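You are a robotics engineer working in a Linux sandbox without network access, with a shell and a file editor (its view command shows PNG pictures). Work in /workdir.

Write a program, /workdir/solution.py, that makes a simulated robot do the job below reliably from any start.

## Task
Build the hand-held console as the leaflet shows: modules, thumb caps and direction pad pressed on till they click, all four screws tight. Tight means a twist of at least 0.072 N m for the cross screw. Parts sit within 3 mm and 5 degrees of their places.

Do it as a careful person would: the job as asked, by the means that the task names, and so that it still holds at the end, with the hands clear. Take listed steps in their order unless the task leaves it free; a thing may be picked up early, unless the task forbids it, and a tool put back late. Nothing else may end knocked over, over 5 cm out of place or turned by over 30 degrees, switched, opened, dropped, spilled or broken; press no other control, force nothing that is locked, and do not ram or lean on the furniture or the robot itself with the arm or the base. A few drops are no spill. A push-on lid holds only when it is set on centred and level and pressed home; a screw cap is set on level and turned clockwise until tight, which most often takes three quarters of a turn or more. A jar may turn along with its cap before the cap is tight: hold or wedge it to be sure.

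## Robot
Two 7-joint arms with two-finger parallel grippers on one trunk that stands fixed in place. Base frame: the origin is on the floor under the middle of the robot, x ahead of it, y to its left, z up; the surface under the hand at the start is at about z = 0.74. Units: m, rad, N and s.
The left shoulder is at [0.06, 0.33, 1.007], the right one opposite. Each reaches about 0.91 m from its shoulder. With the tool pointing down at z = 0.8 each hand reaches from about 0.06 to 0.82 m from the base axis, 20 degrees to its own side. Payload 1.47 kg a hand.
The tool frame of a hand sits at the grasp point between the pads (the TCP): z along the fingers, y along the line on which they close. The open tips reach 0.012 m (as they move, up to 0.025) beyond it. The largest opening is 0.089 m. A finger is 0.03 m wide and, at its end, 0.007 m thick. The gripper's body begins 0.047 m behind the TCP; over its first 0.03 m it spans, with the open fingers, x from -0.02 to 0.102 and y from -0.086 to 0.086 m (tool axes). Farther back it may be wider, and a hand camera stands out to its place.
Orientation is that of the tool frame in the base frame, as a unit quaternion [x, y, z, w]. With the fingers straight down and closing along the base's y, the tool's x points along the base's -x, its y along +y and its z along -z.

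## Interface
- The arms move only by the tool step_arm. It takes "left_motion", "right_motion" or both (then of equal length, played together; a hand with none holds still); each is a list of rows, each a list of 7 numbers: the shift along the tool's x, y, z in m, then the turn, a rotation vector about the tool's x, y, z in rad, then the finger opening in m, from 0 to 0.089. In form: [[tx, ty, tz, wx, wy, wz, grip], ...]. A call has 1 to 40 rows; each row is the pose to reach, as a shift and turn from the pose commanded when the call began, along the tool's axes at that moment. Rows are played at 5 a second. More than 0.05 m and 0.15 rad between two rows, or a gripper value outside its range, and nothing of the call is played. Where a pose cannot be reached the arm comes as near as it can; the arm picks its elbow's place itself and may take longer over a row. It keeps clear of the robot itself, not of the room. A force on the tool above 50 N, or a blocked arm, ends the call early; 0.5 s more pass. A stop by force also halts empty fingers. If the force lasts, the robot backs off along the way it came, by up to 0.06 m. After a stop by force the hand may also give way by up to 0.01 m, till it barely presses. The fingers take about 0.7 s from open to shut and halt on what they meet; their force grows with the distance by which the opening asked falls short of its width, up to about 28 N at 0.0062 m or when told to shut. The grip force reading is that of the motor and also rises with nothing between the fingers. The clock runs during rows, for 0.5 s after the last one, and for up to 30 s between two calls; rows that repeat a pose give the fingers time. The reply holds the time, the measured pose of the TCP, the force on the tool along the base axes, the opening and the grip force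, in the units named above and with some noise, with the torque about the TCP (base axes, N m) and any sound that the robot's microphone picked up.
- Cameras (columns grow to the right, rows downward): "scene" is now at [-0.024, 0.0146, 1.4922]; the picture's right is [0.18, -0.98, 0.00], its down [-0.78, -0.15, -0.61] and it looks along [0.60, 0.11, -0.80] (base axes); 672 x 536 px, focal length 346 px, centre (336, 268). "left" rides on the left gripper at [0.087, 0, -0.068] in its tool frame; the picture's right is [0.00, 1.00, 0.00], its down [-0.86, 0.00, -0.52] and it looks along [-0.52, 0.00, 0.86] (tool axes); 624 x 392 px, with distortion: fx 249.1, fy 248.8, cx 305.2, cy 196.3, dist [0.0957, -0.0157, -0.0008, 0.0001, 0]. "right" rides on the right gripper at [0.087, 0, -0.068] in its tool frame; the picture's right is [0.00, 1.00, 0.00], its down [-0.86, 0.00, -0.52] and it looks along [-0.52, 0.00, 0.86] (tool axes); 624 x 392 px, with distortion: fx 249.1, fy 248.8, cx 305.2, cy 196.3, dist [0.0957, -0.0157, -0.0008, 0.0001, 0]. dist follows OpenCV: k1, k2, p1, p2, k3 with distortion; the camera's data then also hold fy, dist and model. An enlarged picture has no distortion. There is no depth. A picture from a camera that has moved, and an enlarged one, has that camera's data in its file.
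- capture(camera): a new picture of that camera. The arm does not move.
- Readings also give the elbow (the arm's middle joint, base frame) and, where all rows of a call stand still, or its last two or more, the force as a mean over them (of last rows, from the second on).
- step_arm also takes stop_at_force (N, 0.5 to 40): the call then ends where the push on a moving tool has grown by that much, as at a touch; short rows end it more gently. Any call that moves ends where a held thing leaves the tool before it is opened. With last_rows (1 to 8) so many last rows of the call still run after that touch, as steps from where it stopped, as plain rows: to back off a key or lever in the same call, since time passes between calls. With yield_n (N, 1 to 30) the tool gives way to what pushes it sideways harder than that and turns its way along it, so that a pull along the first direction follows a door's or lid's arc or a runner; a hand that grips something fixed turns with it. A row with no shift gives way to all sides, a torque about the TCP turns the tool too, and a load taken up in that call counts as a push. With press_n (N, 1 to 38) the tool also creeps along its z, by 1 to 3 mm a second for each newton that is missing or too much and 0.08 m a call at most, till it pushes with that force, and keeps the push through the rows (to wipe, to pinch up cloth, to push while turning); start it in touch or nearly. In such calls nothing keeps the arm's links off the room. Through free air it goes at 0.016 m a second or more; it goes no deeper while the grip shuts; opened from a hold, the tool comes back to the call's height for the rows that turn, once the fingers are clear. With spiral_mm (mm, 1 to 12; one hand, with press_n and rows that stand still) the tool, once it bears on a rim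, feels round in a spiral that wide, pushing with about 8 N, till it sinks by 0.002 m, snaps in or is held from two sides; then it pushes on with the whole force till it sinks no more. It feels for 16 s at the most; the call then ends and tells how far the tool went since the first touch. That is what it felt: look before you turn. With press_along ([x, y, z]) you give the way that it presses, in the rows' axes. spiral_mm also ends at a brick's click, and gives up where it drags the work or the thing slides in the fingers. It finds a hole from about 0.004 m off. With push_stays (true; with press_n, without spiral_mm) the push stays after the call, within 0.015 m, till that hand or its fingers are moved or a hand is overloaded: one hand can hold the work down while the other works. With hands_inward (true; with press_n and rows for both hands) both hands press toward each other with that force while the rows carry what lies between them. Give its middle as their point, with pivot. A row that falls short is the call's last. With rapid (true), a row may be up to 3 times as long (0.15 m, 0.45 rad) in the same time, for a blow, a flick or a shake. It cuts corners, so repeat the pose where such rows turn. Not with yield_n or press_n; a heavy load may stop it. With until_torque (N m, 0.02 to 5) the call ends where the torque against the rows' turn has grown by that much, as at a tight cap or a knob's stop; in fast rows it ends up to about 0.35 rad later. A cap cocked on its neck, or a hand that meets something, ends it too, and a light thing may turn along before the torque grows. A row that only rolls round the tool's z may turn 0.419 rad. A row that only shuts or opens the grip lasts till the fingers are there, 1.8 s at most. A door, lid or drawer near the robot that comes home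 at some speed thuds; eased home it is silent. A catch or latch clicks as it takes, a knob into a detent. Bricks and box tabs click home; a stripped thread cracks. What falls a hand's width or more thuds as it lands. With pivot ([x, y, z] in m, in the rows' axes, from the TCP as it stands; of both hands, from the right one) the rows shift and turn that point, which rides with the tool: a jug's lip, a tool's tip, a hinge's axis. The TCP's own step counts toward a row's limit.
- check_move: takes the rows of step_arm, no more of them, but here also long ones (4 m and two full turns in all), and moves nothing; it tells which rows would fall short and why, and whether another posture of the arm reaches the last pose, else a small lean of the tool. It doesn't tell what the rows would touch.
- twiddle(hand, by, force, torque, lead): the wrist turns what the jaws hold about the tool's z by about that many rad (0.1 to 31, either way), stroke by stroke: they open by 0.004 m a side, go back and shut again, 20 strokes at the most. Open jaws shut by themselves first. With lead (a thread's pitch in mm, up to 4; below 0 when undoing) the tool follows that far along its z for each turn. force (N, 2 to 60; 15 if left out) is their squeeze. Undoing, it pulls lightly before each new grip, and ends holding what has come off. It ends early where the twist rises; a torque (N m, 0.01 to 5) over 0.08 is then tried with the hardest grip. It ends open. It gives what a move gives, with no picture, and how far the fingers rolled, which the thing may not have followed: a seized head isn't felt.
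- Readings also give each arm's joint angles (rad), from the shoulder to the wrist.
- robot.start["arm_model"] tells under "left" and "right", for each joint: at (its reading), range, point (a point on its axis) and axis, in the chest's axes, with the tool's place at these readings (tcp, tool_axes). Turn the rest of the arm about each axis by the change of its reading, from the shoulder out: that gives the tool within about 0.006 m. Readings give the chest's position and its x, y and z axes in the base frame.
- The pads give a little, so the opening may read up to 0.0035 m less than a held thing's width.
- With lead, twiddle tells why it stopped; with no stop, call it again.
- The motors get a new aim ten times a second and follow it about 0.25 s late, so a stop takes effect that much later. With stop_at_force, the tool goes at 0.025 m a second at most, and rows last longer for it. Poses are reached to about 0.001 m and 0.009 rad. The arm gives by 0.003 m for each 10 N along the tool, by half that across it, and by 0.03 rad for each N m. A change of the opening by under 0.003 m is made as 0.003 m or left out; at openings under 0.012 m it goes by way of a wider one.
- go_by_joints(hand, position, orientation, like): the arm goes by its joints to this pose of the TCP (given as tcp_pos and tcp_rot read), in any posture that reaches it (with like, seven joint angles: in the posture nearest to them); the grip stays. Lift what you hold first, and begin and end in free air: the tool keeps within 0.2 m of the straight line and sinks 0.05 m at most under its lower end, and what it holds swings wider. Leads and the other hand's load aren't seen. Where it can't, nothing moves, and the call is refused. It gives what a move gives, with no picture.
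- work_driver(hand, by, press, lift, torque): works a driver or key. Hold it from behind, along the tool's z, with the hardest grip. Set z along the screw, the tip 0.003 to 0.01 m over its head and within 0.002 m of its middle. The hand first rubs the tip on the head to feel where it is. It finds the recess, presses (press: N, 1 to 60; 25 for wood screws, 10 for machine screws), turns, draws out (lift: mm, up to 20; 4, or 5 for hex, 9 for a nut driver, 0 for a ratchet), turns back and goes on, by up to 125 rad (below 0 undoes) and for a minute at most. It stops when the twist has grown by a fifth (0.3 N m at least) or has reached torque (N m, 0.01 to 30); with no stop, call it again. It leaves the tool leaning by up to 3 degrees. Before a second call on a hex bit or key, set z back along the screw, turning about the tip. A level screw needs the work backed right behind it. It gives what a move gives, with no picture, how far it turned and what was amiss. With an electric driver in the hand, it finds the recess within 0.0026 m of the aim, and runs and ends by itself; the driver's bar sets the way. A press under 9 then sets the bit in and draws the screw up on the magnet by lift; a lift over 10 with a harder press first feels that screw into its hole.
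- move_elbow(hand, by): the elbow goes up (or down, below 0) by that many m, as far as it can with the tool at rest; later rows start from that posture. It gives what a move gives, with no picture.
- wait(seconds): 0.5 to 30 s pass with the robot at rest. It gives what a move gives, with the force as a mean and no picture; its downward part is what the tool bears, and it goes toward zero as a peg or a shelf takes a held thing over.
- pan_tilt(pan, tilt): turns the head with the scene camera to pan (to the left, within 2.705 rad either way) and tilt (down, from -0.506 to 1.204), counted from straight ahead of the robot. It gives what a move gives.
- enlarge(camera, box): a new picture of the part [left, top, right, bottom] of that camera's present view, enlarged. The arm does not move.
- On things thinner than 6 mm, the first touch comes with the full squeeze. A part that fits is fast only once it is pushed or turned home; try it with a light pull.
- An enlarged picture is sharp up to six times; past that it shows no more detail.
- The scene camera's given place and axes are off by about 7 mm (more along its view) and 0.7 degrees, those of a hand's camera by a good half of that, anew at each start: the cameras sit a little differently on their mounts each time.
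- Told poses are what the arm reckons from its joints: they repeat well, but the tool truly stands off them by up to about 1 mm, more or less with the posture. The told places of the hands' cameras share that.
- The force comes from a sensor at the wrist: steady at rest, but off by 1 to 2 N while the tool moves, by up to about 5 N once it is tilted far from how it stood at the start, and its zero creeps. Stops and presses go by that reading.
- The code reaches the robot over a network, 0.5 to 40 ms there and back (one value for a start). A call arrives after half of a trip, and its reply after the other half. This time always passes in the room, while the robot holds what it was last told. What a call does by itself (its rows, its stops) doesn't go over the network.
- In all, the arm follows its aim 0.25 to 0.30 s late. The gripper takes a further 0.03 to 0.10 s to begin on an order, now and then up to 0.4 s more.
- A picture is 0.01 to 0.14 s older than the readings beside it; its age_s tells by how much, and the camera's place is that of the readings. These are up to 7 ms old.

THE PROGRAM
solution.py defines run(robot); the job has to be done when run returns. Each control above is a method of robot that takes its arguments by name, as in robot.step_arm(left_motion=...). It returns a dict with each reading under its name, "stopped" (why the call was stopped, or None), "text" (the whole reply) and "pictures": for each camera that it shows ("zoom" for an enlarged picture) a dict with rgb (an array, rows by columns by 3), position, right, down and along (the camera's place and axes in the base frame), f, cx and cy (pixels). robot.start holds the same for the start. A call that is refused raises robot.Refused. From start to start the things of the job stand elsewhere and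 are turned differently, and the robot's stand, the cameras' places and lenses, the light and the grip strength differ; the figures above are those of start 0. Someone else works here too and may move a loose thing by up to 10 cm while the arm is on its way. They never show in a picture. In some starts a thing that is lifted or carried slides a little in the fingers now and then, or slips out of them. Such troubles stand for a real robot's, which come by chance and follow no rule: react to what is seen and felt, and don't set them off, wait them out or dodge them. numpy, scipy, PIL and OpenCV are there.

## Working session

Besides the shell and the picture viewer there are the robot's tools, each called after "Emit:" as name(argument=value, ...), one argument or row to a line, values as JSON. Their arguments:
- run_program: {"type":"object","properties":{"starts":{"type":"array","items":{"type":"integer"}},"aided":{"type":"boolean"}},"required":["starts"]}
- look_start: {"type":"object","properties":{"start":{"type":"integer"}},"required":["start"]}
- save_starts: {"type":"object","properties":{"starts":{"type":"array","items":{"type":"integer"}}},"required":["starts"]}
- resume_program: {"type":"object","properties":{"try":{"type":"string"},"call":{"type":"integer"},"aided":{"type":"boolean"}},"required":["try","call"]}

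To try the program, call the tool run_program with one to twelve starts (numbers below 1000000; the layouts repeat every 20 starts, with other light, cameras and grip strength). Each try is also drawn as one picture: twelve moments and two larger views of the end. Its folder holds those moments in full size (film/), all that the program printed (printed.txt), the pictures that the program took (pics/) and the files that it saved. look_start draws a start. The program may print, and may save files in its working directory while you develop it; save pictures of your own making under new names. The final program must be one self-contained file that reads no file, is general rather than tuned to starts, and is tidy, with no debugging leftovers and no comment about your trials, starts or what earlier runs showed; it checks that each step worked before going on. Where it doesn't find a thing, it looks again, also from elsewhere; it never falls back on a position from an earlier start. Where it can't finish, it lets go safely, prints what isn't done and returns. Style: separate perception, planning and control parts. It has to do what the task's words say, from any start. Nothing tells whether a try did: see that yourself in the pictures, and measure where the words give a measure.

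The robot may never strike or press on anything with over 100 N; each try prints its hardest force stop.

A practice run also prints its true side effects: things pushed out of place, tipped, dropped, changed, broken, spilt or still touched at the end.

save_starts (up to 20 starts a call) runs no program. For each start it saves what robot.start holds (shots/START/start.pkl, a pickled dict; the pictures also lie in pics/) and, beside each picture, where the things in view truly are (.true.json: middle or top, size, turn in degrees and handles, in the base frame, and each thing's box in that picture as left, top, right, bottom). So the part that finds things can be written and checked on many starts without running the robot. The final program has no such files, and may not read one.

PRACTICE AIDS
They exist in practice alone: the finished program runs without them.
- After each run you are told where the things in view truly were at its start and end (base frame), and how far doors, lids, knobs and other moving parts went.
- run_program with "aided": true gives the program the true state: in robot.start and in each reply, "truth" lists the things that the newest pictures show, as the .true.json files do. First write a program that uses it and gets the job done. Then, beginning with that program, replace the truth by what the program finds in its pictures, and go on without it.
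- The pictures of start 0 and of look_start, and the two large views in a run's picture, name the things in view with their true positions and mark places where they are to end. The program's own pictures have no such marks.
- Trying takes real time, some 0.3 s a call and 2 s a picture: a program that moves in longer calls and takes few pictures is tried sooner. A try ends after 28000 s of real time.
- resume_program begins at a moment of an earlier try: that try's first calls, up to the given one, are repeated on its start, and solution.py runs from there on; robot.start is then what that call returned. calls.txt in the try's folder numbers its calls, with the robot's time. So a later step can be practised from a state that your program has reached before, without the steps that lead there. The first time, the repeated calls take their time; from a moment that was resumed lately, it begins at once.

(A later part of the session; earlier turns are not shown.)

```bash
cd /workdir && cat src/f_control.py
```

```text
# ======================================================================== control

STROKE, MOST_STROKES = 1.5 * np.pi, 12
RUNNING_FORCE, DRIVING_FORCE = 3.5, 7
SNUG_TORQUE, PROOF_TORQUE = 0.06, 0.12


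class Setback(Exception):
    """Something did not go as planned; the step may be tried again."""


class Slip(Setback):
    """A part has left the fingers at about this pose."""

    def __init__(self, shape, pose):
        super().__init__(f"the {shape.name} slipped out of the fingers")
        self.shape, self.pose = shape, pose


class Undone(Exception):
    """A part that had been fitted is no longer in its seat."""

    def __init__(self, step):
        super().__init__(f"the {step.shape.name} is no longer in its place")
        self.step = step


class Camera:
    """Takes enlarged pictures of the place that matters."""

    def __init__(self, robot, name, picture):
        self.robot, self.name = robot, name
        self.focal = float(picture["f"])
        self.centre = np.array([picture["cx"], picture["cy"]])
        self.size = np.array(picture["rgb"].shape[1::-1], float)

    def boxes(self, pose, points, pixel, most):
        """At most so many boxes that cover the points, as near to the wanted pixel size as that allows."""
        local = apply(inverse(pose), points)
        local = local[local[:, 2] > 0.03]
        if not len(local):
            return []
        spots = local[:, :2] / local[:, 2:] * self.focal + self.centre
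        low, high = (np.clip(corner, 0, self.size) for corner in (spots.min(axis=0), spots.max(axis=0)))
        zoom = np.clip(np.median(local[:, 2]) / (self.focal * pixel), 1, 6)
        while True:
            side = self.size / zoom
            counts = np.maximum(np.ceil((high - low - 0.05 * side) / (0.95 * side)), 1).astype(int)
            if counts.prod() <= most or zoom == 1:
                break
            zoom = max(1, zoom * 0.95)
        starts = [np.clip(np.linspace(a, b - s, n) if n > 1 else [(a + b - s) / 2], 0, limit - s)
                  for a, b, s, n, limit in zip(low, high, side, counts, self.size)]
        return [[float(v) for v in (x, y, x + side[0], y + side[1])] for y in starts[1] for x in starts[0]]

    def pictures(self, pose, points, pixel, most):
        return [self.robot.enlarge(camera=self.name, box=box)["pictures"]["zoom"]
                for box in self.boxes(pose, points, pixel, most)]


class Hand:
    """One arm with its gripper and camera. Its pose is reckoned in the same frame as its pictures."""

    def __init__(self, robot, side, room):
        start = robot.start
        self.robot, self.side, self.room = robot, side, room
        self.arm = Kinematics(start["arm_model"][side], frame(np.array(start["chest axes"]).T, start["chest position"]))
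        self.camera = Camera(robot, side, start["pictures"][side])
        self.mount, self.calibrated = np.eye(4), False
        self.bias = np.eye(4)
        self.bench = BENCH
        self.parked = False
        self.load = None
        self.snaps = 0
        self.note(start)
        self.opening = self.width
        self.centre, self.moves = self.reading, 1

    def note(self, reply):
        def reading(name):
            return reply[f"{self.side}_{name}"]
        self.reading = frame(Rotation.from_quat(reading("tcp_rot")).as_matrix(), reading("tcp_pos"))
        self.joints = np.array(reading("joint angles"))
        self.force, self.moment = np.array(reading("force")), np.array(reading("moment"))
        self.width = float(reading("grip_width"))
        self.stopped, self.text = reply.get("stopped"), reply.get("text", "")
        self.snaps += any("snap" in line for line in self.text.splitlines() if line.startswith("heard"))

    def follow(self, expected):
        """Keeps track of where the arm aims. Each move ends a little beside that, by chance, so readings are averaged."""
        miss = untwist(inverse(expected) @ self.reading)
        astray = self.stopped or np.linalg.norm(miss[:3]) > 1.5 * MM or np.linalg.norm(miss[3:]) > 0.02
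        self.moves = 1 if astray else min(self.moves + 1, 5)
        self.centre = expected @ twist(miss / self.moves)

    def unbiased(self, told):
        return frame(self.bias[:3, :3] @ told[:3, :3], told[:3, 3] + self.bias[:3, 3])

    @property
    def pose(self):
        return self.unbiased(self.reading)

    @property
    def aim(self):
        return self.unbiased(self.centre)

    def photograph(self, points, pixel=0.15 * MM, most=1):
        pictures = self.camera.pictures(self.pose @ CAMERA @ self.mount, points, pixel, most)
        views = [View(picture, self.mount) for picture in pictures]
        if not views:
            raise Setback("the place is out of the camera's sight")
        tool = views[0].told @ inverse(CAMERA)
        self.bias = frame(tool[:3, :3] @ self.reading[:3, :3].T, tool[:3, 3] - self.reading[:3, 3])
        for view in views:
            view.covers = [(gripper_solids(self.width), tool)]
        return views

    def outline(self):
        """Points on the gripper and on what it holds, in the tool frame."""
        points = np.r_[BODY, finger_points(max(self.opening, self.width))]
        return points if self.load is None else np.r_[points, apply(self.load.hold, corners_of(self.load.shape))]

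    def lowest_point(self):
        """The height of the finger tips, once the hand has come to rest."""
        self.rest()
        return apply(self.pose, finger_points(self.width))[:, 2].min()

    def check_load(self):
        if self.load is not None and (self.width < self.load.width - 3.5 * MM or "left the" in (self.stopped or "")):
            load, self.load = self.load, None
            raise Slip(load.shape, self.pose @ load.hold)

    def play(self, steps, openings=None, **options):
        """Plays rows, each a shift and turn from the present aim."""
        openings = openings or [self.opening] * len(steps)
        rows = [[*map(float, step), float(opening)] for step, opening in zip(steps, openings)]
        self.parked = False
        self.note(self.robot.step_arm(**{f"{self.side}_motion": rows}, **options))
        if set(options) - {"stop_at_force"}:
            self.centre, self.moves = self.reading, 1
        elif np.any(steps):
            self.follow(self.centre @ twist(steps[-1]))
        self.check_load()

    def rest(self):
        """Stands still for a moment, which gives a steady force reading."""
        self.play([np.zeros(6)] * 2)
        return self.force

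    def glide(self, target, pace=0.02, **options):
        """Goes straight to the target, by at most `pace` in a row. Tells whether it came there unstopped."""
        while True:
            way = untwist(inverse(self.aim) @ target)
            count = int(max(1, np.ceil(np.linalg.norm(way[:3]) / pace), np.ceil(np.linalg.norm(way[3:]) / 0.12)))
            self.play([way * (k + 1) / count for k in range(min(count, 40))], **options)
            if self.stopped or count <= 40:
                return not self.stopped

    def lift(self, height, pace=3 * MM, **options):
        return self.glide(shift(z=height) @ self.aim, pace, **options)

    def back_off(self, distance, pace):
        self.glide(self.aim @ shift(z=-distance), pace)

    def settle(self, target, points=((0, 0, 0.025),), tolerance=0.2 * MM):
        """Corrects the aim until the given points of the tool are over their places.

        The arm does not answer to very small changes, so each correction is made as a little hop.
        """
        for _ in range(4):
            miss = apply(target, points) - apply(self.aim, points)
            if self.moves > 2 and np.linalg.norm(miss * [1, 1, 0.5], axis=1).max() < tolerance:
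                break
            over = shift(z=2.6 * MM) @ target
            if np.linalg.norm(untwist(inverse(self.aim) @ over)[3:]) > 0.1:
                self.glide(over)
            self.play([untwist(inverse(self.aim) @ pose) for pose in (over, target)], stop_at_force=6)
            if self.stopped:
                raise Setback("the hand met something")

    def set_fingers(self, opening):
        self.opening = float(np.clip(opening, 0, WIDE_OPEN))
        self.play([np.zeros(6)] * 2)

    def close_on(self, width):
        """Closes by small steps, so that a light part is not flicked away, and then squeezes."""
        steps = np.arange(self.opening - 3.1 * MM, max(width, 12 * MM), -3.1 * MM)
        self.opening = max(0.0, width - 8 * MM)
        self.play([np.zeros(6)] * (len(steps) + 2), [*steps, self.opening, self.opening])

    def raised(self, pose):
        """The pose, lifted until the fingers and their load pass over everything on the bench."""
        return shift(z=max(0.0, ABOVE_ALL - apply(pose, self.outline())[:, 2].min())) @ pose

    def rise(self):
        above = self.raised(self.aim)
        if above[2, 3] - self.pose[2, 3] > 0.004:
            self.glide(above, 0.015)

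    def course(self, goal):
        """Postures that lead to the goal clear of the leaflet and of the things on the bench."""
        points, courses = self.outline(), []
        for back, up in ((0, 0), (0, 0.03), (0.05, 0), (0, 0.07), (0.1, 0), (0.06, 0.07), (0.16, 0.03), (0.12, 0.12)):
            stations = [shift(-back * (pose[0, 3] > 0.5), 0, up) @ pose
                        for pose in (self.pose, goal) if up or (back and pose[0, 3] > 0.5)]
            postures = [self.joints]
            for station in stations + [goal]:
                joints = self.arm.solve(station)
                postures += [] if joints is None else self.arm.route(postures[-1], joints)
            if joints is None:
                raise Setback("the arm does not reach there")
            swept = [apply(self.arm.forward(a + (b - a) * s)[0], points)
                     for a, b in zip(postures, postures[1:]) for s in np.linspace(0, 1, 9)]
            gaps, heights = [self.room.gap(at) for at in swept], [at[:, 2].min() for at in swept]
            lack = max(min(0.02, gaps[0] - 0.002, gaps[-1] - 0.002) - min(gaps),
                       min(ABOVE_ALL, heights[0], heights[-1]) - 0.009 - min(heights))
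            courses.append((lack, postures[1:]))
            if lack < 0:
                break
        return min(courses, key=lambda entry: entry[0])[1]

    def swing(self, goal):
        """Goes by the joints to a pose in free air."""
        postures = self.course(goal)
        self.parked = False
        for joints in postures:
            pose = goal if joints is postures[-1] else self.arm.forward(joints)[0]
            told = frame(self.bias[:3, :3].T @ pose[:3, :3], pose[:3, 3] - self.bias[:3, 3])
            try:
                self.note(self.robot.go_by_joints(hand=self.side, position=told[:3, 3].tolist(), like=joints.tolist(),
                                                  orientation=Rotation.from_matrix(told[:3, :3]).as_quat().tolist()))
                self.moves = 1
                self.follow(told)
            except self.robot.Refused:
                self.glide(pose, 0.03, stop_at_force=10)
                if np.linalg.norm(self.pose[:3, 3] - pose[:3, 3]) > 0.005:
                    self.arm.barred.append(goal)
                    raise Setback("the arm finds no way there") from None
            self.check_load()
            if self.stopped:
                raise Setback(f"the arm was stopped ({self.stopped})")

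    def travel(self, target):
        """Rises, crosses over to the target and comes down to it."""
        self.rise()
        above = self.raised(target)
        way = untwist(inverse(self.pose) @ above)
        if np.linalg.norm(way[:3]) < 0.13 and np.linalg.norm(way[3:]) < 0.4:
            self.glide(above, 0.03)
        else:
            self.swing(above)
        if above[2, 3] - target[2, 3] > 1 * MM and not self.glide(target, 0.01, stop_at_force=5):
            raise Setback("the hand met something on its way down")

    def park(self):
        """Takes the arm out of the other's way and out of the head camera's sight."""
        if not self.parked:
            side = np.sign(self.arm.shoulder[1])
            place = (0.2, side * 0.68, 1.0) if self.load is None else (0.45, side * 0.6, 0.98)
            self.travel(flat(*place, side * 1.2) @ DOWN)
            self.parked = True

    def feel_down(self, distance, force=3.0, pace=0.6 * MM):
        """Goes down slowly until it touches. Tells whether it did."""
        return not self.lift(-distance, pace, stop_at_force=force)

    def feel_in(self):
        """Feels round in a small spiral until what it holds sinks in, and pushes that on."""
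        self.play([np.zeros(6)] * 7, press_n=14, spiral_mm=2.5)

    def tug(self, free):
        """Pulls lightly at what it holds, given the force that this gave in free air. Tells whether it was caught."""
        self.lift(2.2 * MM)
        pull = free[2] - min(self.force[2], self.rest()[2])
        print("tug", pull)
        if pull > 1.8:
            self.lift(-2.2 * MM, 0.6 * MM)
        return pull > 1.8

    def press(self, forces):
        """Pushes along the tool, harder each time until something snaps, and eases off. Tells whether it snapped."""
        snaps = self.snaps
        for force in forces:
            self.play([np.zeros(6)] * 7, press_n=force, yield_n=1)
            if self.snaps > snaps:
                break
        for lighter in (25, 15, 8, 3, 1):
            if lighter < force:
                self.play([np.zeros(6)] * 5, press_n=lighter, yield_n=1)
        return self.snaps > snaps

    def roll(self, tip, angle, back=0.0, **options):
        """Draws back along the tool, and turns it about the line through the tip of what it holds."""
        count = int(np.ceil(abs(angle) / (0.36 if "rapid" in options else 0.14)))
        turns = np.r_[0, 0, 0, np.linspace(0, angle, count + 1)]
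        self.play([np.r_[0, 0, -back, 0, 0, turn] for turn in turns], pivot=tip.tolist(), **options)

    def drive(self, tip, seated):
        """Turns the screw under the screwdriver's tip, stroke by stroke. Tells whether it has become tight.

        The press is light until the tip is near the height `seated`. It gives up where the screw stops sinking.
        """
        sense = np.sign(self.arm.forward(self.joints)[2][6] @ self.pose[:3, 2])
        self.roll(tip, -STROKE / 2 - sense * self.joints[6], rapid=True)
        idle, heights = self.moment, []
        for _ in range(MOST_STROKES):
            force = RUNNING_FORCE if heights and heights[-1] > 2.5 * MM else DRIVING_FORCE
            self.roll(tip, STROKE, press_n=force, until_torque=SNUG_TORQUE)
            if self.stopped:
                return "torque" in self.stopped and self.bears_twist(tip, idle)
            heights.append(apply(self.pose, tip)[2] - seated)
            stalled = len(heights) > 3 and heights[-1] > heights[-4] - 0.5 * MM
            if stalled or not -7 * MM < heights[-1] < min(heights) + 1.2 * MM:
                break
            self.roll(tip, -STROKE, back=4.5 * MM + 0.6 * MM * force, rapid=True)
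        return False

    def bears_twist(self, tip, idle):
        """Turns the pressed screwdriver on by little steps, giving way to what pushes its tip aside.

        Tells whether the screw holds against the proof torque, given the moment that the wrist read in free air.
        """
        relief, twists = np.zeros(3), [0.0]
        for _ in range(16):
            self.play([np.r_[relief, 0, 0, 0.04]] * 4, press_n=DRIVING_FORCE + 1, pivot=tip.tolist())
            twists.append(self.moment[2] - idle[2])
            if np.mean(twists[-2:]) > PROOF_TORQUE:
                print("twists", np.array(twists) * 1e3)
                return True
            relief = np.cross(UP, self.moment - idle) @ self.pose[:3, :3] * [4 * MM, 4 * MM, 0]
        return False

    def withdraw(self):
        """Draws straight back from what the fingers have let go of, and rises."""
        self.back_off(0.012, 3 * MM)
        self.rise()

    def let_go(self, opening):
        self.load = None
        self.set_fingers(opening)


class Load:
    """A part between the fingers: its pose in the tool frame, the opening that it gives, and how it was taken."""

    def __init__(self, shape, hold, width, grip=None, source=None):
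        self.shape, self.hold, self.width, self.grip, self.source = shape, hold, width, grip, source
```

```bash
cd /workdir && sed -n 1,370p src/g_job.py
```

```text
# ======================================================================== the job: looking

class Lookout:
    """Moves the cameras to where they are needed, and keeps what they have shown."""

    def __init__(self, robot, hands, room, console, planner):
        self.robot, self.hands, self.room, self.console, self.planner = robot, hands, room, console, planner
        self.head = Camera(robot, "scene", robot.start["pictures"]["scene"])
        self.survey = None
        self.taken, self.refuted, self.landmarks, self.last_seen = [], [], [], {}

    def use(self, hand):
        for other in self.hands:
            if other is not hand:
                other.park()
        return hand

    def look_over_bench(self, pan=0.1):
        for hand in self.hands:
            hand.park()
        self.robot.pan_tilt(pan=pan, tilt=0.88)
        mount = head_mount(self.landmarks)
        camera = View(self.robot.capture(camera="scene")["pictures"]["scene"], mount).camera
        area = np.array([(x, y, BENCH) for x in (0.2, 0.94) for y in (-0.5, 0.7)])
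        pictures = self.head.pictures(camera, area, 0.7 * MM, 8)
        self.survey = Survey([View(picture, mount) for picture in pictures], BENCH)
        self.taken = []
        foot = self.survey.leaflet()
        if foot is not None:
            self.room.foot, self.room.half_width = shift(-0.004 if len(self.landmarks) > 3 else -0.009) @ foot, 0.225

    def candidates(self, shape):
        survey = self.survey
        points = survey.plan.points
        allowed = (points[..., 0] < 0.9) & (points[..., 1] < 0.6) & (points[..., 1] > -0.47)
        allowed &= ~survey.covered_by(LEAFLET, shift(0.02) @ self.room.foot, 0.012)
        for hand in self.hands:
            sight = np.cross(hand.arm.shoulder - survey.plan.eye, unit(points - survey.plan.eye))
            allowed &= np.linalg.norm(sight, axis=2) > SHOULDER_RADIUS
        if self.console.pose is not None and shape is not BACK:
            allowed &= ~survey.covered_by(BACK, self.console.pose, 0)
        for place in [place for kind, place in self.taken if kind is shape]:
            allowed &= ~survey.covered_by(shape, place, 8 * MM)
        rated = [(rating * 0.4 ** sum(kind is shape and apart(pose, place) < 0.015 for kind, place in self.refuted), pose)
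                 for rating, pose in survey.candidates(shape, allowed)]
        return [pose for _, pose in sorted(rated, key=lambda entry: -entry[0])]

    def as_surveyed(self, shape, pose):
        """Where the head camera shows a part that a hand's camera has found at this pose."""
        return track(shape, flat(*pose[:2, 3], BENCH, yaw_of(pose)), self.survey.views, 0.03).pose

    def hover_over(self, point, distance):
        """Brings a hand's camera over the point. Returns the hand, or None where none gets there."""
        way = self.planner.viewpoint(point, distance, self.hands)
        if np.isinf(way.cost):
            return None
        hand = self.use(way.hand)
        hand.rise()
        if hand.load is None:
            hand.opening = WIDE_OPEN
        hand.travel(way.goal)
        if hand.load is None and hand.width < WIDE_OPEN - 0.005:
            hand.set_fingers(WIDE_OPEN)
        return hand

    def inspect(self, shape, guess, doubt, astray=False):
        """Looks closely for the part near a guessed pose. Returns None where it is not there.

        A part that has gone `astray` may lie askew, in the console or on top of something; that takes two looks.
        """
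        area = square_round(shift(z=0.025 * astray) @ guess, shape.radius + doubt)
        hand = self.hover_over(area.mean(axis=0), max(0.19, 1.9 * (shape.radius + doubt)))
        if hand is None:
            return None
        step, leaning = float(np.clip(shape.radius / 60, 0.35 * MM, 1.5 * MM)), leaning_of(shape, astray)
        wide = hand.photograph(area, step / 2, 2)
        rests = shape.rests if hand.calibrated else np.linspace(-0.008, 0.008, 4)
        if astray:
            rests = np.array([0, PLATE]) if shape is LYING_SCREW else np.linspace(0, PLATE, 8)
            hand.travel(self.planner.first_within_reach(
                hand, [hand.pose @ shift(*aside) for aside in ((0, 0.045), (0, -0.045), (0.04, 0))]))
            wide += hand.photograph(area, step / 2, 2)
        rated = recognise(shape, wide, guess[:2, 3] - doubt, guess[:2, 3] + doubt, hand.bench + rests, step, leaning)
        poses = [result.pose for rating, result in rated if rating > 0.3 and not self.console.holds(shape, result.pose)]
        if not poses:
            return None
        views = hand.photograph(bounds(shape, poses[0], 0.004), 0.15 * MM, 3) + (wide if astray else [])
        rating, result = best_turn(shape, poses[0], views, step, leaning)
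        if rating < 0.55:
            return None
        on_bench = not self.console.beneath(result.pose)
        return Found(shape, result.pose, Clutter(wide, shape, result.pose, hand.bench) if on_bench else None)

    def find_console(self):
        """Looks for the console round its last place, first from afar and then closely. A fallen part may hide it."""
        shell = self.console.top_shell()
        before = self.console.pose_of(shell)
        guesses = search(shell, self.survey.views, before[:2, 3] - 0.13, before[:2, 3] + 0.13, before[2, 3], 2.5 * MM,
                         yaw_of(before) + np.arange(-1.5, 1.5, 0.02), 2)
        for _, guess in guesses[:1] + [(0, levelled(before))] + guesses[1:]:
            hand = self.hover_over(guess[:3, 3], 0.26)
            if hand is not None:
                views = hand.photograph(bounds(shell, guess, 0.025), 0.3 * MM, 3)
                result = track(shell, guess, views, 0.025, self.console.blockers(but=shell))
                if result.quality > 0.55:
                    self.console.correct(shell, result.pose)
                    break

    def search_console(self, shape):
        """Looks for a part that has fallen into the console or onto it."""
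        looks = (self.inspect(shape, self.console.pose @ shift(x), 0.052, astray=True) for x in (0, -0.078, 0.078))
        return next(filter(None, looks), None) if self.console.fitted else None

    def find_again(self, shape, place):
        """Looks for a part that has lain, or has left the fingers, about there."""
        place = flat(*place[:2, 3], BENCH, yaw_of(place))
        found = None if self.console.beneath(place) else self.inspect(shape, place, 0.03)
        found = found or self.inspect(shape, place, 0.035, astray=True)
        return found or (self.search_console(shape) if self.console.beneath(place, 0.03) else None)

    def find_on_bench(self, shape):
        """Looks over the bench, with the head turned several ways, until a close look confirms the part."""
        for pan in (-0.15, 0.35, 0.1):
            for guess in self.candidates(shape)[:3]:
                found = self.inspect(shape, guess, 0.045 if shape is BACK else 0.028)
                if found is not None:
                    view = self.survey.views[0]
                    if shape.radius > 0.012:
                        self.landmarks.append((view.told, apply(inverse(view.camera), guess[:3, 3]), found.pose[:3, 3]))
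                    return found
                self.refuted.append((shape, guess))
            self.look_over_bench(pan)
        return None

    def find(self, shape):
        """Finds a loose part, wherever it is."""
        place = self.last_seen.pop(shape, None)
        found = None if place is None else self.find_again(shape, place)
        if found is None:
            if place is not None or (shape is LYING_SCREW and any(kind is not shape for kind, _ in self.taken)):
                self.look_over_bench()
            found = self.find_on_bench(shape) or self.search_console(shape)
        if found is None:
            raise Setback(f"no {shape.name} is to be seen")
        return found

    def calibrate(self, hand, pose):
        """Finds how the hand's camera sits, by looking at the back shell from many sides. Returns the shell's pose."""
        self.use(hand).set_fingers(WIDE_OPEN)
        poses = self.planner.calibration_poses(hand, pose)
        if len(poses) < 3:
            raise Setback("the back shell cannot be seen from enough sides")
        sightings = []
        for tool in poses:
            try:
                hand.travel(tool)
            except Setback:
                continue
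            views = hand.photograph(bounds(BACK, pose, 0.008), 0.2 * MM, 3)
            doubt = 0.014 if len(sightings) < 3 else 0.005
            result = track(BACK, pose, views, doubt, rises=np.arange(0.001 - doubt, doubt, 0.004))
            result = fit(BACK, result.pose, views, [0.005] * 3 + [0.02] * 3, np.array([1.5, 1, 0.6, 0.4]) * MM)
            if result.quality > 0.7:
                sightings.append((views[0].told, hand.mount, result))
                hand.mount, pose, misses = camera_mount(sightings)
        if len(sightings) < min(5, len(poses)) or np.median(misses) > 1.2 * MM:
            hand.mount = np.eye(4)
            raise Setback("the looks at the back shell do not agree")
        hand.bench, hand.calibrated = pose[2, 3], True
        return pose

    def sight_loose(self, hand, shape, pose):
        """Measures a part that lies within a few millimetres of the pose. Returns its pose and the pictures."""
        views = hand.photograph(bounds(shape, pose, 0.008), most=2)
        blockers = self.console.blockers()
        if tilt_of(pose) > 0.06:
            result = settle_fit(shape, pose, views, 0.003, 0.06, blockers)
        else:
            result = track(shape, levelled(pose), views, 0.006, blockers)
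        if result.quality < 0.5:
            raise Setback(f"the {shape.name} is no longer where it was")
        return result.pose, views

    def sight_again(self, hand, shape, pose, earlier):
        """Sharpens a part's pose by a second look from another place."""
        views = hand.photograph(bounds(shape, pose, 0.003), most=2)
        blockers = self.console.blockers()
        pose = settle_fit(shape, pose, earlier + views, 1 * MM, 0.02, blockers).pose
        if settle_fit(shape, pose, views, 0.6 * MM, blockers=blockers).quality < 0.4:
            raise Setback(f"the {shape.name} is no longer where it was")
        return pose

    def sight_load(self, hand, sure=True):
        """Measures how the part sits between the fingers. Unless it has to be `sure`, a poor look is let pass."""
        load = hand.load
        views = hand.photograph(bounds(load.shape, hand.pose @ load.hold, 0.005), most=3)
        result = held_fit(load.shape, load.hold, hand.pose, views)
        if result.quality >= 0.45:
            load.hold = inverse(hand.pose) @ result.pose
        elif sure:
            raise Setback(f"the {load.shape.name} does not sit in the fingers as it should")

    def sight_offered(self, hand, giver, driver, from_behind):
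        """Measures where the screwdriver is that the other hand holds out at about this pose."""
        views = hand.photograph(bounds(LYING_DRIVER, driver @ inverse(LYING_DRIVER.own), 0.005), most=3)
        for view in views:
            view.covers.append((gripper_solids(giver.width), giver.pose))
        if from_behind:
            result = blade_fit(driver, views, 6 * MM, swinging=False)
        else:
            result = fit(DRIVER, driver, views, [0.003] * 3 + [0.005, 0.005, 1e-4], np.geomspace(5 * MM, 0.6 * MM, 6))
        if result.quality < 0.45:
            raise Setback("the screwdriver is not where the other hand holds it out")
        return result.pose

    def photograph_seat(self, hand, step):
        seat = self.console.pose @ step.seat
        reach = max(0.05, step.shape.radius + 0.015)
        points = bounds(step.guide, self.console.pose_of(step.guide), 0.003)
        views = hand.photograph(seat[:3, 3] + np.clip(points - seat[:3, 3], -reach, reach), most=3)
        if hand.load is not None:
            for view in views:
                view.covers.append((hand.load.shape.solids, hand.pose @ hand.load.hold))
        return views

    def sight_console(self, guide, views, doubt):
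        """Corrects the console's pose by one of its parts."""
        before, blockers = self.console.pose_of(guide), self.console.blockers(but=guide)
        if doubt > 1.5 * MM:
            result = track(guide, levelled(before), views, doubt, blockers)
        else:
            result = settle_fit(guide, before, views, doubt, 0.004, blockers)
        if result.quality < 0.45:
            raise Setback("the console is no longer where it was")
        self.console.correct(guide, result.pose)

    def sight_seated(self, hand, step):
        """Looks from two places whether the part is in its seat. Returns its pose, or else None."""
        console, body = self.console, step.shape.body
        tool, views = hand.pose, []
        hand.opening = WIDE_OPEN
        for backs in ((0,), (0.07, 0.04, 0.02, -0.03)):
            hand.travel(self.planner.first_within_reach(hand, [shift(z=0.015) @ tool @ shift(-back) for back in backs]))
            views += hand.photograph(bounds(body, console.pose @ step.seat, 0.03), most=2)
        if body is not FRONT:
            blockers = console.blockers(but=step.guide) + [(body.solids, console.pose @ step.seat)]
            guide = track(step.guide, levelled(console.pose_of(step.guide)), views, 0.008, blockers)
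            if guide.quality < 0.45:
                return None
            console.correct(step.guide, guide.pose)
        result = seated_fit(body, console.pose @ step.seat, views, console.blockers(), step.slack)
        miss = untwist(inverse(console.pose @ step.seat) @ result.pose)
        print("seated", body.name, miss * 1e3, round(result.quality, 2))
        level = miss[2] < step.slack + 1 * MM and np.linalg.norm(miss[3:5]) < (0.2 if body is SCREW else 0.04 if step.snug else 0.07)
        return result.pose if result.quality > 0.5 and level and np.linalg.norm(miss[:2]) < 2.8 * MM else None

    def recheck_seat(self, step):
        """Looks whether a part that was last seen near its seat has ended in it. Returns the hand that looked, and the pose."""
        seat, place = self.console.pose @ step.seat, self.last_seen.get(step.shape)
        if place is None or apart(place, seat) > 0.04:
            return None, None
        hand = self.hover_over(seat[:3, 3], max(0.17, 1.7 * step.shape.radius))
        return hand, None if hand is None else self.sight_seated(hand, step)

    def sight_blade(self, hand, doubt=6 * MM):
        """Measures how the screwdriver that is held from behind sits in the hand."""
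        own = hand.load.hold @ LYING_DRIVER.own
        views = hand.photograph(square_round(hand.pose @ own @ shift(z=DRIVER_TIP), 0.025), 0.1 * MM)
        result = blade_fit(hand.pose @ own, views, doubt, swinging=True)
        if result.quality < 0.5:
            raise Setback("the screwdriver does not sit in the fingers as it should")
        hand.load.hold = inverse(hand.pose) @ result.pose @ inverse(LYING_DRIVER.own)


# ======================================================================== the job: handling

class Handler:
    """Takes things up, lays them down and passes the screwdriver from hand to hand."""

    def __init__(self, planner, lookout):
        self.planner, self.lookout = planner, lookout

    def pick(self, shape, way):
        """Takes the part, after a last look from the side of the fingers and from just above it."""
        hand, grip, lookout = way.hand, way.grip, self.lookout
        lookout.last_seen[shape] = way.start
        lookout.use(hand).rise()
        hand.opening = grip.opening
        lift = shift(z=max(0.0, shape.size[2] - grip.tips) + 0.012)
        hand.travel(self.planner.first_within_reach(
            hand, [lift @ way.start @ grip.tool @ shift(-back, 0, -0.02) for back in (0.05, 0.025, 0)]))
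        if abs(hand.width - grip.opening) > 3 * MM:
            hand.set_fingers(grip.opening)
        pose, views = lookout.sight_loose(hand, shape, way.start)
        hand.travel(lift @ pose @ grip.tool)
        pose = lookout.sight_again(hand, shape, pose, views)
        grasp = pose @ grip.tool
        self.planner.failed_grasps.append(grasp)
        if grip.slant:
            lift = shift(*-lift[2, 3] / abs(grasp[2, 2]) * grasp[:3, 2])
        hand.settle(lift @ grasp, tolerance=0.4 * MM)
        touches = not hand.glide(shift(z=1.5 * MM * grip.bearing) @ grasp, 1.5 * MM, stop_at_force=3.5)
        if hand.pose[2, 3] - grasp[2, 3] > max(1.2 * MM, 3.2 * MM - grip.tips) and touches:
            raise Setback(f"the fingers met something beside the {shape.name}")
        if shape is LYING_SCREW and (touches or hand.feel_down(4 * MM)):
            pose, touches = shift(z=hand.lowest_point() - pose[2, 3]) @ pose, True
        if grip.bearing:
            hand.feel_down(3.5 * MM, 1.5, 0.4 * MM)
            pose = shift(z=hand.lowest_point() - grip.tips - pose[2, 3]) @ pose
        elif touches:
            hand.lift(1 * MM)
        else:
            hand.settle(grasp, tolerance=0.7 * MM)
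        hand.close_on(grip.width)
        least = SHANK_WIDTH if shape is LYING_SCREW and grip.slant > 0.2 else grip.width
        if not least - 3.6 * MM < hand.width < grip.width + 2.5 * MM:
            raise Setback(f"the fingers did not close on the {shape.name}")
        hold, width = inverse(hand.pose) @ pose, hand.width
        hold[1, 3] = inverse(grip.tool)[1, 3]
        if not hand.lift(0.006, 2 * MM, stop_at_force=8):
            raise Setback(f"the {shape.name} does not come away")
        self.planner.failed_grasps.pop()
        hand.load = Load(shape, hold, width, grip, pose)
        lookout.taken.append((shape, pose))
        hand.check_load()
        hand.rise()

    def put_down(self, hand, pose):
        """Sets the held part on the bench."""
        load = hand.load
        pose = flat(*pose[:2, 3], hand.bench, yaw_of(pose))
        self.lookout.use(hand).travel(hand.raised(pose @ inverse(load.hold)))
        self.lookout.sight_load(hand, sure=False)
        hand.travel(shift(z=0.02) @ pose @ inverse(load.hold))
        hand.feel_down(0.024, pace=1 * MM)
        self.lookout.last_seen[load.shape] = hand.pose @ load.hold
        hand.let_go(load.grip.opening)
        hand.withdraw()

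    def pass_over(self, giver, taker, driver, tool, width):
        """Passes the screwdriver, which the giver holds at the pose `driver`, to a hand that takes it at `tool`."""
        taker.opening = width + 0.028
        taker.travel(driver @ tool @ shift(z=-0.1))
        taker.set_fingers(taker.opening)
        try:
            for back in (0.1, 0.06):
                taker.glide(driver @ tool @ shift(z=-back), 0.01)
                driver = self.lookout.sight_offered(taker, giver, driver, from_behind=tool is FROM_BEHIND)
            if not taker.glide(driver @ tool, 0.005, stop_at_force=4):
                raise Setback("the hand met something as it reached for the screwdriver")
            taker.set_fingers(0)
            if abs(taker.width - width) > 4 * MM:
                raise Setback("the fingers did not close on the screwdriver")
        except Setback:
            taker.let_go(width + 0.028)
            taker.back_off(0.09, 0.01)
            raise
        hold = inverse(taker.pose) @ driver @ inverse(LYING_DRIVER.own)
        load = Load(LYING_DRIVER, hold, taker.width, giver.load.grip, giver.load.source)
        giver.let_go(giver.width + 0.025)
        giver.back_off(0.08, 0.01)
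        taker.load = load
        giver.park()


class Fitter:
    """Brings parts to their seats in the console."""

    NUDGES = [(0, 0), (0, 0), (0.9, 0), (-0.9, 0), (0, 0.7), (0, -0.7)]
```

```bash
cd /workdir && sed -n 370,740p src/g_job.py
```

```text
    NUDGES = [(0, 0), (0, 0), (0.9, 0), (-0.9, 0), (0, 0.7), (0, -0.7)]

    def __init__(self, console, planner, lookout, handler):
        self.console, self.planner, self.lookout, self.handler = console, planner, lookout, handler
        self.snaps_before = {}

    def snaps(self):
        return sum(hand.snaps for hand in self.planner.hands)

    def clicked(self, step):
        return bool(step.forces) and self.snaps() > self.snaps_before[step]

    def fetch(self, step):
        """Takes up the step's part so that it can be fitted, by way of a place on the bench if need be."""
        for last in (False, False, True):
            found = self.lookout.find(step.shape)
            way = self.planner.to_seat(step, found)
            if way.cost > 4 and not last:
                self.lookout.look_over_bench()
                relay = self.planner.to_relay(step, found, self.lookout.survey)
                if relay.cost + 1 < way.cost:
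                    self.handler.pick(step.shape, relay)
                    self.handler.put_down(relay.hand, relay.goal)
                    continue
            if np.isinf(way.cost):
                self.lookout.refuted.append((step.shape, found.pose))
                raise Setback(f"no hand can bring the {step.shape.name} to its place")
            self.handler.pick(step.shape, way)
            return way

    def offer(self, hand, step, seat):
        """Brings the held part close over its seat, measuring both on the way. Returns the tool's pose at the seat."""
        def target():
            return self.console.pose @ seat @ inverse(hand.load.hold)
        lookout = self.lookout
        asides = {FRONT: [(0, 0.1), (0, -0.1), (0, 0.06), (0, -0.06)],
                  LYING_SCREW: [(-0.025, 0, -0.09), (-0.015, 0, -0.06), (0, 0, -0.03)]
                  }.get(step.shape, [(-0.06, 0), (-0.04, 0), (-0.02, 0)])
        hand.travel(self.planner.first_within_reach(
            hand, [shift(z=step.entry + 0.03) @ target() @ shift(*aside) for aside in asides + [(0, 0)]]))
        lookout.sight_load(hand)
        views = lookout.photograph_seat(hand, step)
        lookout.sight_console(step.guide, views, 0.006)
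        opening, planned = hand.load.grip.width + RELEASE, self.console.pose @ seat @ hand.load.grip.tool
        if self.planner.cramp(target(), opening) > max(1.8, self.planner.cramp(planned, opening) + 1):
            raise Setback(f"the {step.shape.name} has slid in the fingers")
        hand.travel(shift(z=step.entry + (0.008 if step.shape is LYING_SCREW else 0.005)) @ target())
        lookout.sight_load(hand)
        lookout.sight_console(step.guide, views + lookout.photograph_seat(hand, step), 0.8 * MM)
        if step.shape is LYING_SCREW:
            self.gauge_screw(hand, step)
        return target()

    def gauge_screw(self, hand, step):
        """Touches the front shell with the held screw. That tells how far from the camera it is, which pictures do not."""
        inward = -unit(self.console.pose[:3, :2] @ step.seat[:2, 3])
        hand.glide(shift(*7 * MM * inward) @ hand.aim)
        hand.rest()
        if not hand.feel_down(0.013, 1.5, 0.5 * MM):
            raise Setback("the screw does not meet the front shell")
        hand.rest()
        tip = apply(hand.load.hold @ LYING_SCREW.own, (0, 0, SCREW_TIP))
        sight = tip - CAMERA[:3, 3]
        error = apply(inverse(self.console.pose) @ hand.pose, tip)[2] - PLATE
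        print("gauge", error * 1e3)
        hand.load.hold = shift(*-sight * error / (hand.pose[2, :3] @ sight)) @ hand.load.hold
        hand.lift(0.004)
        self.lookout.sight_load(hand)

    def lower(self, hand, step, target):
        """Lowers the held part until it rests, and pushes one that has to click. Tells whether it went in."""
        def short():
            return hand.pose[2, 3] - target[2, 3]
        free, is_screw = hand.rest(), step.shape is LYING_SCREW
        leading = apply(LYING_SCREW.own, [(0, 0, SCREW_TIP)]) if is_screw else corners_of(step.shape)[::2] * 0.7
        hand.settle(shift(z=step.entry + 0.0025) @ target, apply(hand.load.hold, leading))
        for attempt in range(3):
            before = short()
            if step.snug and attempt:
                hand.feel_in()
            else:
                hand.feel_down(before + (-0.003 if step.shape is FRONT else 0.0015), *((1.5, 0.4 * MM) if is_screw else ()))
                if step.snug:
                    hand.press(step.forces[:1])
            hand.rest()
            print("short by", round(1e3 * short(), 2))
            if self.clicked(step):
                return True
            if short() < step.slack or (before - short() < 0.4 * MM and attempt >= step.snug):
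                break
        if short() >= step.slack and not hand.tug(free):
            return False
        return not step.forces or hand.press(step.forces) or not hand.load.grip.bearing

    def press_home(self, hand, step, pose):
        """Presses on the part's top with the shut fingers. Tells whether that ends at the height it should."""
        yaw = yaw_of(pose) + wrap(yaw_of(hand.pose) - yaw_of(pose), np.pi) if step.snug else yaw_of(hand.pose)
        tool = flat(*apply(pose, step.crown), yaw) @ DOWN @ shift(z=-finger_reach(0))
        hand.set_fingers(0)
        hand.travel(shift(z=0.012) @ tool)
        hand.feel_down(0.02, pace=1 * MM)
        hand.press((10, 18) if self.clicked(step) else (10, 18, 26, 34))
        miss = hand.lowest_point() - apply(self.console.pose @ step.seat, step.crown)[2]
        print("crown", miss * 1e3)
        hand.withdraw()
        return abs(miss) < 2 * MM

    def bring(self, step):
        """Fetches the part and leaves it in its seat. Returns the hand and the part's pose."""
        way = self.fetch(step)
        hand, seat = way.hand, inverse(self.console.pose) @ way.goal
        self.snaps_before[step] = self.snaps()
        across = (seat @ way.grip.tool)[:3, 1]
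        nudges = [shift(*(x * np.cross(UP, across) + y * across) * MM) for x, y in self.NUDGES]
        if not any(self.lower(hand, step, self.offer(hand, step, nudge @ seat)) for nudge in nudges):
            hand.arm.barred.append(hand.pose)
            raise Setback(f"the {step.shape.name} does not go into its place")
        pose = self.lookout.last_seen[step.shape] = hand.pose @ hand.load.hold
        hand.let_go(way.grip.width + RELEASE)
        hand.withdraw()
        return hand, pose

    def install(self, step):
        """Fits the step's part. One that an earlier try has left in its seat stays there, unless it would not click."""
        hand, pose = self.lookout.recheck_seat(step) if step in self.snaps_before else (None, None)
        fast = hand is not None and self.clicked(step)
        if pose is None:
            hand, pose = (hand, self.console.pose @ step.seat) if fast else self.bring(step)
        maybe_askew = step.snug and not step.grips[0].bearing
        if step.forces and (maybe_askew or not self.clicked(step)):
            self.press_home(hand, step, pose)
            if not self.clicked(step):
                del self.snaps_before[step]
                raise Setback(f"the {step.shape.name} does not click home")
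        sits = self.lookout.sight_seated(hand, step) is not None
        if not sits and not (step.forces and self.press_home(hand, step, self.console.pose @ step.seat)):
            if fast:
                del self.snaps_before[step]
            raise Setback(f"the {step.shape.name} does not sit in its place")
        self.console.fitted.append((step.shape.body, step.seat))
        self.lookout.last_seen.pop(step.shape)


class Fastener:
    """Works with the screwdriver. One hand takes it by the neck, the other takes it over from behind and drives."""

    def __init__(self, hands, console, planner, lookout, handler):
        self.hands, self.console, self.planner, self.lookout, self.handler = hands, console, planner, lookout, handler
        self.home = self.beside = self.driving = None
        self.begun = set()

    def holder(self):
        return next((hand for hand in self.hands if hand.load is not None and hand.load.shape is LYING_DRIVER), None)

    def pick_up(self, hands, home):
        """Takes the screwdriver from the bench with one of the hands, so that it can be laid at its `home`."""
        found = self.lookout.find(LYING_DRIVER)
        self.home = found.pose if self.home is None else self.home
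        way = self.planner.choose(found, [(0, self.home if home else found.pose)], LOOSE_GRIPS[LYING_DRIVER],
                                  self.planner.bench_cost, hands)
        if np.isinf(way.cost):
            raise Setback("no hand reaches the screwdriver")
        self.handler.pick(LYING_DRIVER, way)
        way.hand.set_fingers(0)

    def take_from_behind(self):
        """Returns the hand that drives, with the screwdriver in it."""
        if self.holder() is None:
            self.driving = self.planner.driving_hand()
            self.pick_up([hand for hand in self.hands if hand is not self.driving], home=False)
        giver = self.holder()
        if giver is not self.driving:
            self.lookout.use(giver)
            self.lookout.sight_load(giver)
            self.beside = inverse(spun(giver.load.hold @ LYING_DRIVER.own, UP))
            giver.travel(self.planner.meeting(giver, self.driving, self.beside) @ self.beside)
            self.lookout.sight_load(giver)
            driver = spun(giver.pose @ giver.load.hold @ LYING_DRIVER.own, giver.pose[:3, 2])
            self.handler.pass_over(giver, self.driving, driver, FROM_BEHIND, HANDLE_WIDTH)
        return self.lookout.use(self.driving)

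    def hover(self, hand, step, x, y, height):
        """Brings the tip over a point of the console, measuring both on the way."""
        def target(rise):
            point = apply(self.console.pose, (x, y, height + rise))
            way = self.planner.upright(hand, point, tip_of(hand.load))
            if np.isinf(way.cost):
                raise Setback("the screwdriver does not reach the screw")
            return way.goal
        for rise, doubt, play in ((0.014, 0.008, 6 * MM), (0.002, 0.003, 0)):
            hand.travel(target(rise))
            self.lookout.sight_console(FRONT, self.lookout.photograph_seat(hand, step), doubt)
            self.lookout.sight_blade(hand, play)
        hand.settle(target(0), [tip_of(hand.load)], 0.5 * MM)

    def feel_plate(self, hand, step):
        """Touches the front shell beside the screw. Returns the height of the tip at the touch."""
        self.hover(hand, step, step.seat[0, 3] * 0.87, step.seat[1, 3], PLATE + 0.009)
        hand.rest()
        if not hand.feel_down(0.02, 2):
            raise Setback("the screwdriver's tip does not meet the front shell")
        touch = apply(hand.pose, tip_of(hand.load))
        error = apply(inverse(self.console.pose), touch)[2] - PLATE
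        hand.load.hold = shift(z=error) @ hand.load.hold
        hand.lift(0.017)
        return touch[2] - error

    def tighten(self, step):
        """Drives a screw until it bears the proof torque. The tip in a seated screw is level with the shell's face."""
        def height():
            return apply(hand.pose, tip_of(hand.load))[2] - plate
        hand = self.take_from_behind()
        plate = self.feel_plate(hand, step)
        self.hover(hand, step, *step.seat[:2, 3], PLATE + 0.014)
        hand.rest()
        on_head = hand.feel_down(height() + 1.5 * MM, 2)
        print("head at", round(height() * 1e3, 1))
        beside = height() < 2.5 * MM and step not in self.begun
        hand.lift(0.006)
        if not on_head:
            raise Undone(step)
        if beside:
            raise Setback("the screwdriver's tip misses the screw")
        self.begun.add(step)
        tight = hand.drive(tip_of(hand.load), plate)
        seated = height() < 2.6 * MM
        print("driven", tight, round(height() * 1e3, 1), tip_of(hand.load) * 1e3)
        hand.roll(tip_of(hand.load), -0.1, back=3 * MM)
        hand.lift(0.025)
        if not (tight and seated):
            raise Setback("the screw is not driven home")

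    def put_back(self):
        if self.holder() is None:
            self.pick_up(self.hands, home=True)
        elif self.holder() is self.driving and self.beside is not None:
            giver, taker = self.driving, next(hand for hand in self.hands if hand is not self.driving)
            self.lookout.use(giver).travel(self.planner.meeting(taker, giver, self.beside) @ FROM_BEHIND)
            self.lookout.sight_blade(giver)
            driver = spun(giver.pose @ giver.load.hold @ LYING_DRIVER.own, giver.pose[:3, 0])
            self.handler.pass_over(giver, taker, driver, self.beside, giver.load.grip.width + 1 * MM)
            own = taker.load.hold @ LYING_DRIVER.own
            wanted = inverse(taker.load.grip.tool) @ LYING_DRIVER.own
            taker.load.hold = spun(own, wanted[:3, 0]) @ inverse(LYING_DRIVER.own)
        self.beside = None
        self.handler.put_down(self.holder(), self.home)
        found = self.lookout.find(LYING_DRIVER)
        if apart(found.pose, self.home) > 0.025 or abs(wrap(yaw_of(found.pose) - yaw_of(self.home))) > 0.3:
            raise Setback("the screwdriver does not lie in its place")


# ======================================================================== the job: the order of work

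class Workshop:
    """Builds the console step by step, and takes stock and tries again after a setback."""

    TRIES = 5

    def __init__(self, robot):
        self.robot = robot
        room = Room()
        self.hands = [Hand(robot, side, room) for side in ("left", "right")]
        self.console = Console()
        self.planner = Planner(self.hands, room, self.console)
        self.lookout = Lookout(robot, self.hands, room, self.console, self.planner)
        self.handler = Handler(self.planner, self.lookout)
        self.fitter = Fitter(self.console, self.planner, self.lookout, self.handler)
        self.fastener = Fastener(self.hands, self.console, self.planner, self.lookout, self.handler)

    def set_up(self):
        """Learns how the cameras sit, and lays the back shell where both hands can work on it."""
        lookout, (left, right) = self.lookout, self.hands
        self.console.pose, self.console.fitted = None, []
        if lookout.survey is None:
            lookout.look_over_bench()
        found = lookout.find(BACK)
        if not left.calibrated:
            found.pose = lookout.calibrate(left, found.pose)
        seen_at = lookout.as_surveyed(BACK, found.pose)
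        spot = work_spot(lookout.survey, seen_at, [hand.arm.shoulder for hand in self.hands])
        if not np.allclose(spot, levelled(seen_at)):
            spot = flat(*(spot[:3, 3] + found.pose[:3, 3] - seen_at[:3, 3]),
                        yaw_of(found.pose) + wrap(yaw_of(spot) - yaw_of(seen_at)))
            way = self.planner.choose(found, [(0, spot)], LOOSE_GRIPS[BACK], self.planner.bench_cost, [left])
            if np.isfinite(way.cost):
                self.handler.pick(BACK, way)
                self.handler.put_down(left, spot)
                found = lookout.find(BACK)
        self.console.pose = lookout.calibrate(right, found.pose)
        self.console.fitted = [(BACK, np.eye(4))]
        lookout.look_over_bench()

    def fitting(self, steps):
        return [(f"fit the {step.shape.name}", self.fitter.install, [step]) for step in steps]

    def driver_back(self):
        return "put the screwdriver back", self.fastener.put_back, []

    def tasks(self):
        """What is to be done, in the leaflet's order: each a name, an action and its arguments."""
        return ([("lay out the back shell", self.set_up, [])] + self.fitting(INNER_STEPS + SCREW_STEPS)
                + [("tighten a screw", self.fastener.tighten, [step]) for step in SCREW_STEPS]
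                + [self.driver_back()] + self.fitting(OUTER_STEPS))

    def clear_hands(self):
        """Opens fingers that hold nothing to be kept, and lifts both hands."""
        for hand in self.hands:
            if not hand.parked:
                if hand.load is None:
                    hand.set_fingers(max(hand.opening, hand.width + 8 * MM))
                    hand.withdraw()
                hand.rise()

    def take_stock(self):
        """Looks at the bench and the console afresh, and lays a held part aside."""
        self.clear_hands()
        self.lookout.look_over_bench()
        if self.console.pose is not None:
            self.lookout.find_console()
        for hand in self.hands:
            if hand.load is not None and hand.load.shape is not LYING_DRIVER:
                self.handler.put_down(hand, self.planner.aside(hand, self.lookout.survey))

    def persist(self, action, arguments):
        """Tells whether the action succeeded within a few tries."""
        for hand in self.hands:
            hand.arm.barred.clear()
        for attempt in range(self.TRIES):
            try:
                if attempt:
                    self.take_stock()
                action(*arguments)
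                return True
            except (Setback, self.robot.Refused) as trouble:
                print(f"setback: {trouble}")
                if isinstance(trouble, Slip):
                    self.lookout.last_seen[trouble.shape] = trouble.pose
        return False

    def work_through(self, tasks):
        """Does the tasks in turn, fitting anew a part that has left its seat. Returns those that are not done."""
        for _ in range(self.TRIES):
            try:
                while tasks and self.persist(*tasks[0][1:]):
                    tasks = tasks[1:]
                break
            except Undone as undone:
                print(f"setback: {undone}")
                self.console.remove(undone.step)
                self.lookout.last_seen[undone.step.shape] = self.console.pose @ undone.step.seat
                tasks = [self.driver_back()] + self.fitting([undone.step]) + tasks
        return tasks

    def stand_down(self):
        """Lays down whatever is still held and takes the hands clear."""
        if self.fastener.holder() is not None:
            self.persist(self.fastener.put_back, [])
        if any(hand.load is not None for hand in self.hands):
            self.persist(self.take_stock, [])
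        self.persist(self.clear_hands, [])
        for hand in self.hands:
            self.persist(hand.park, [])


def run(robot):
    shop = Workshop(robot)
    left_over = shop.work_through(shop.tasks())
    shop.stand_down()
    print("Not done: " + "; ".join(name for name, _, _ in left_over) if left_over else "The console is built.")
```

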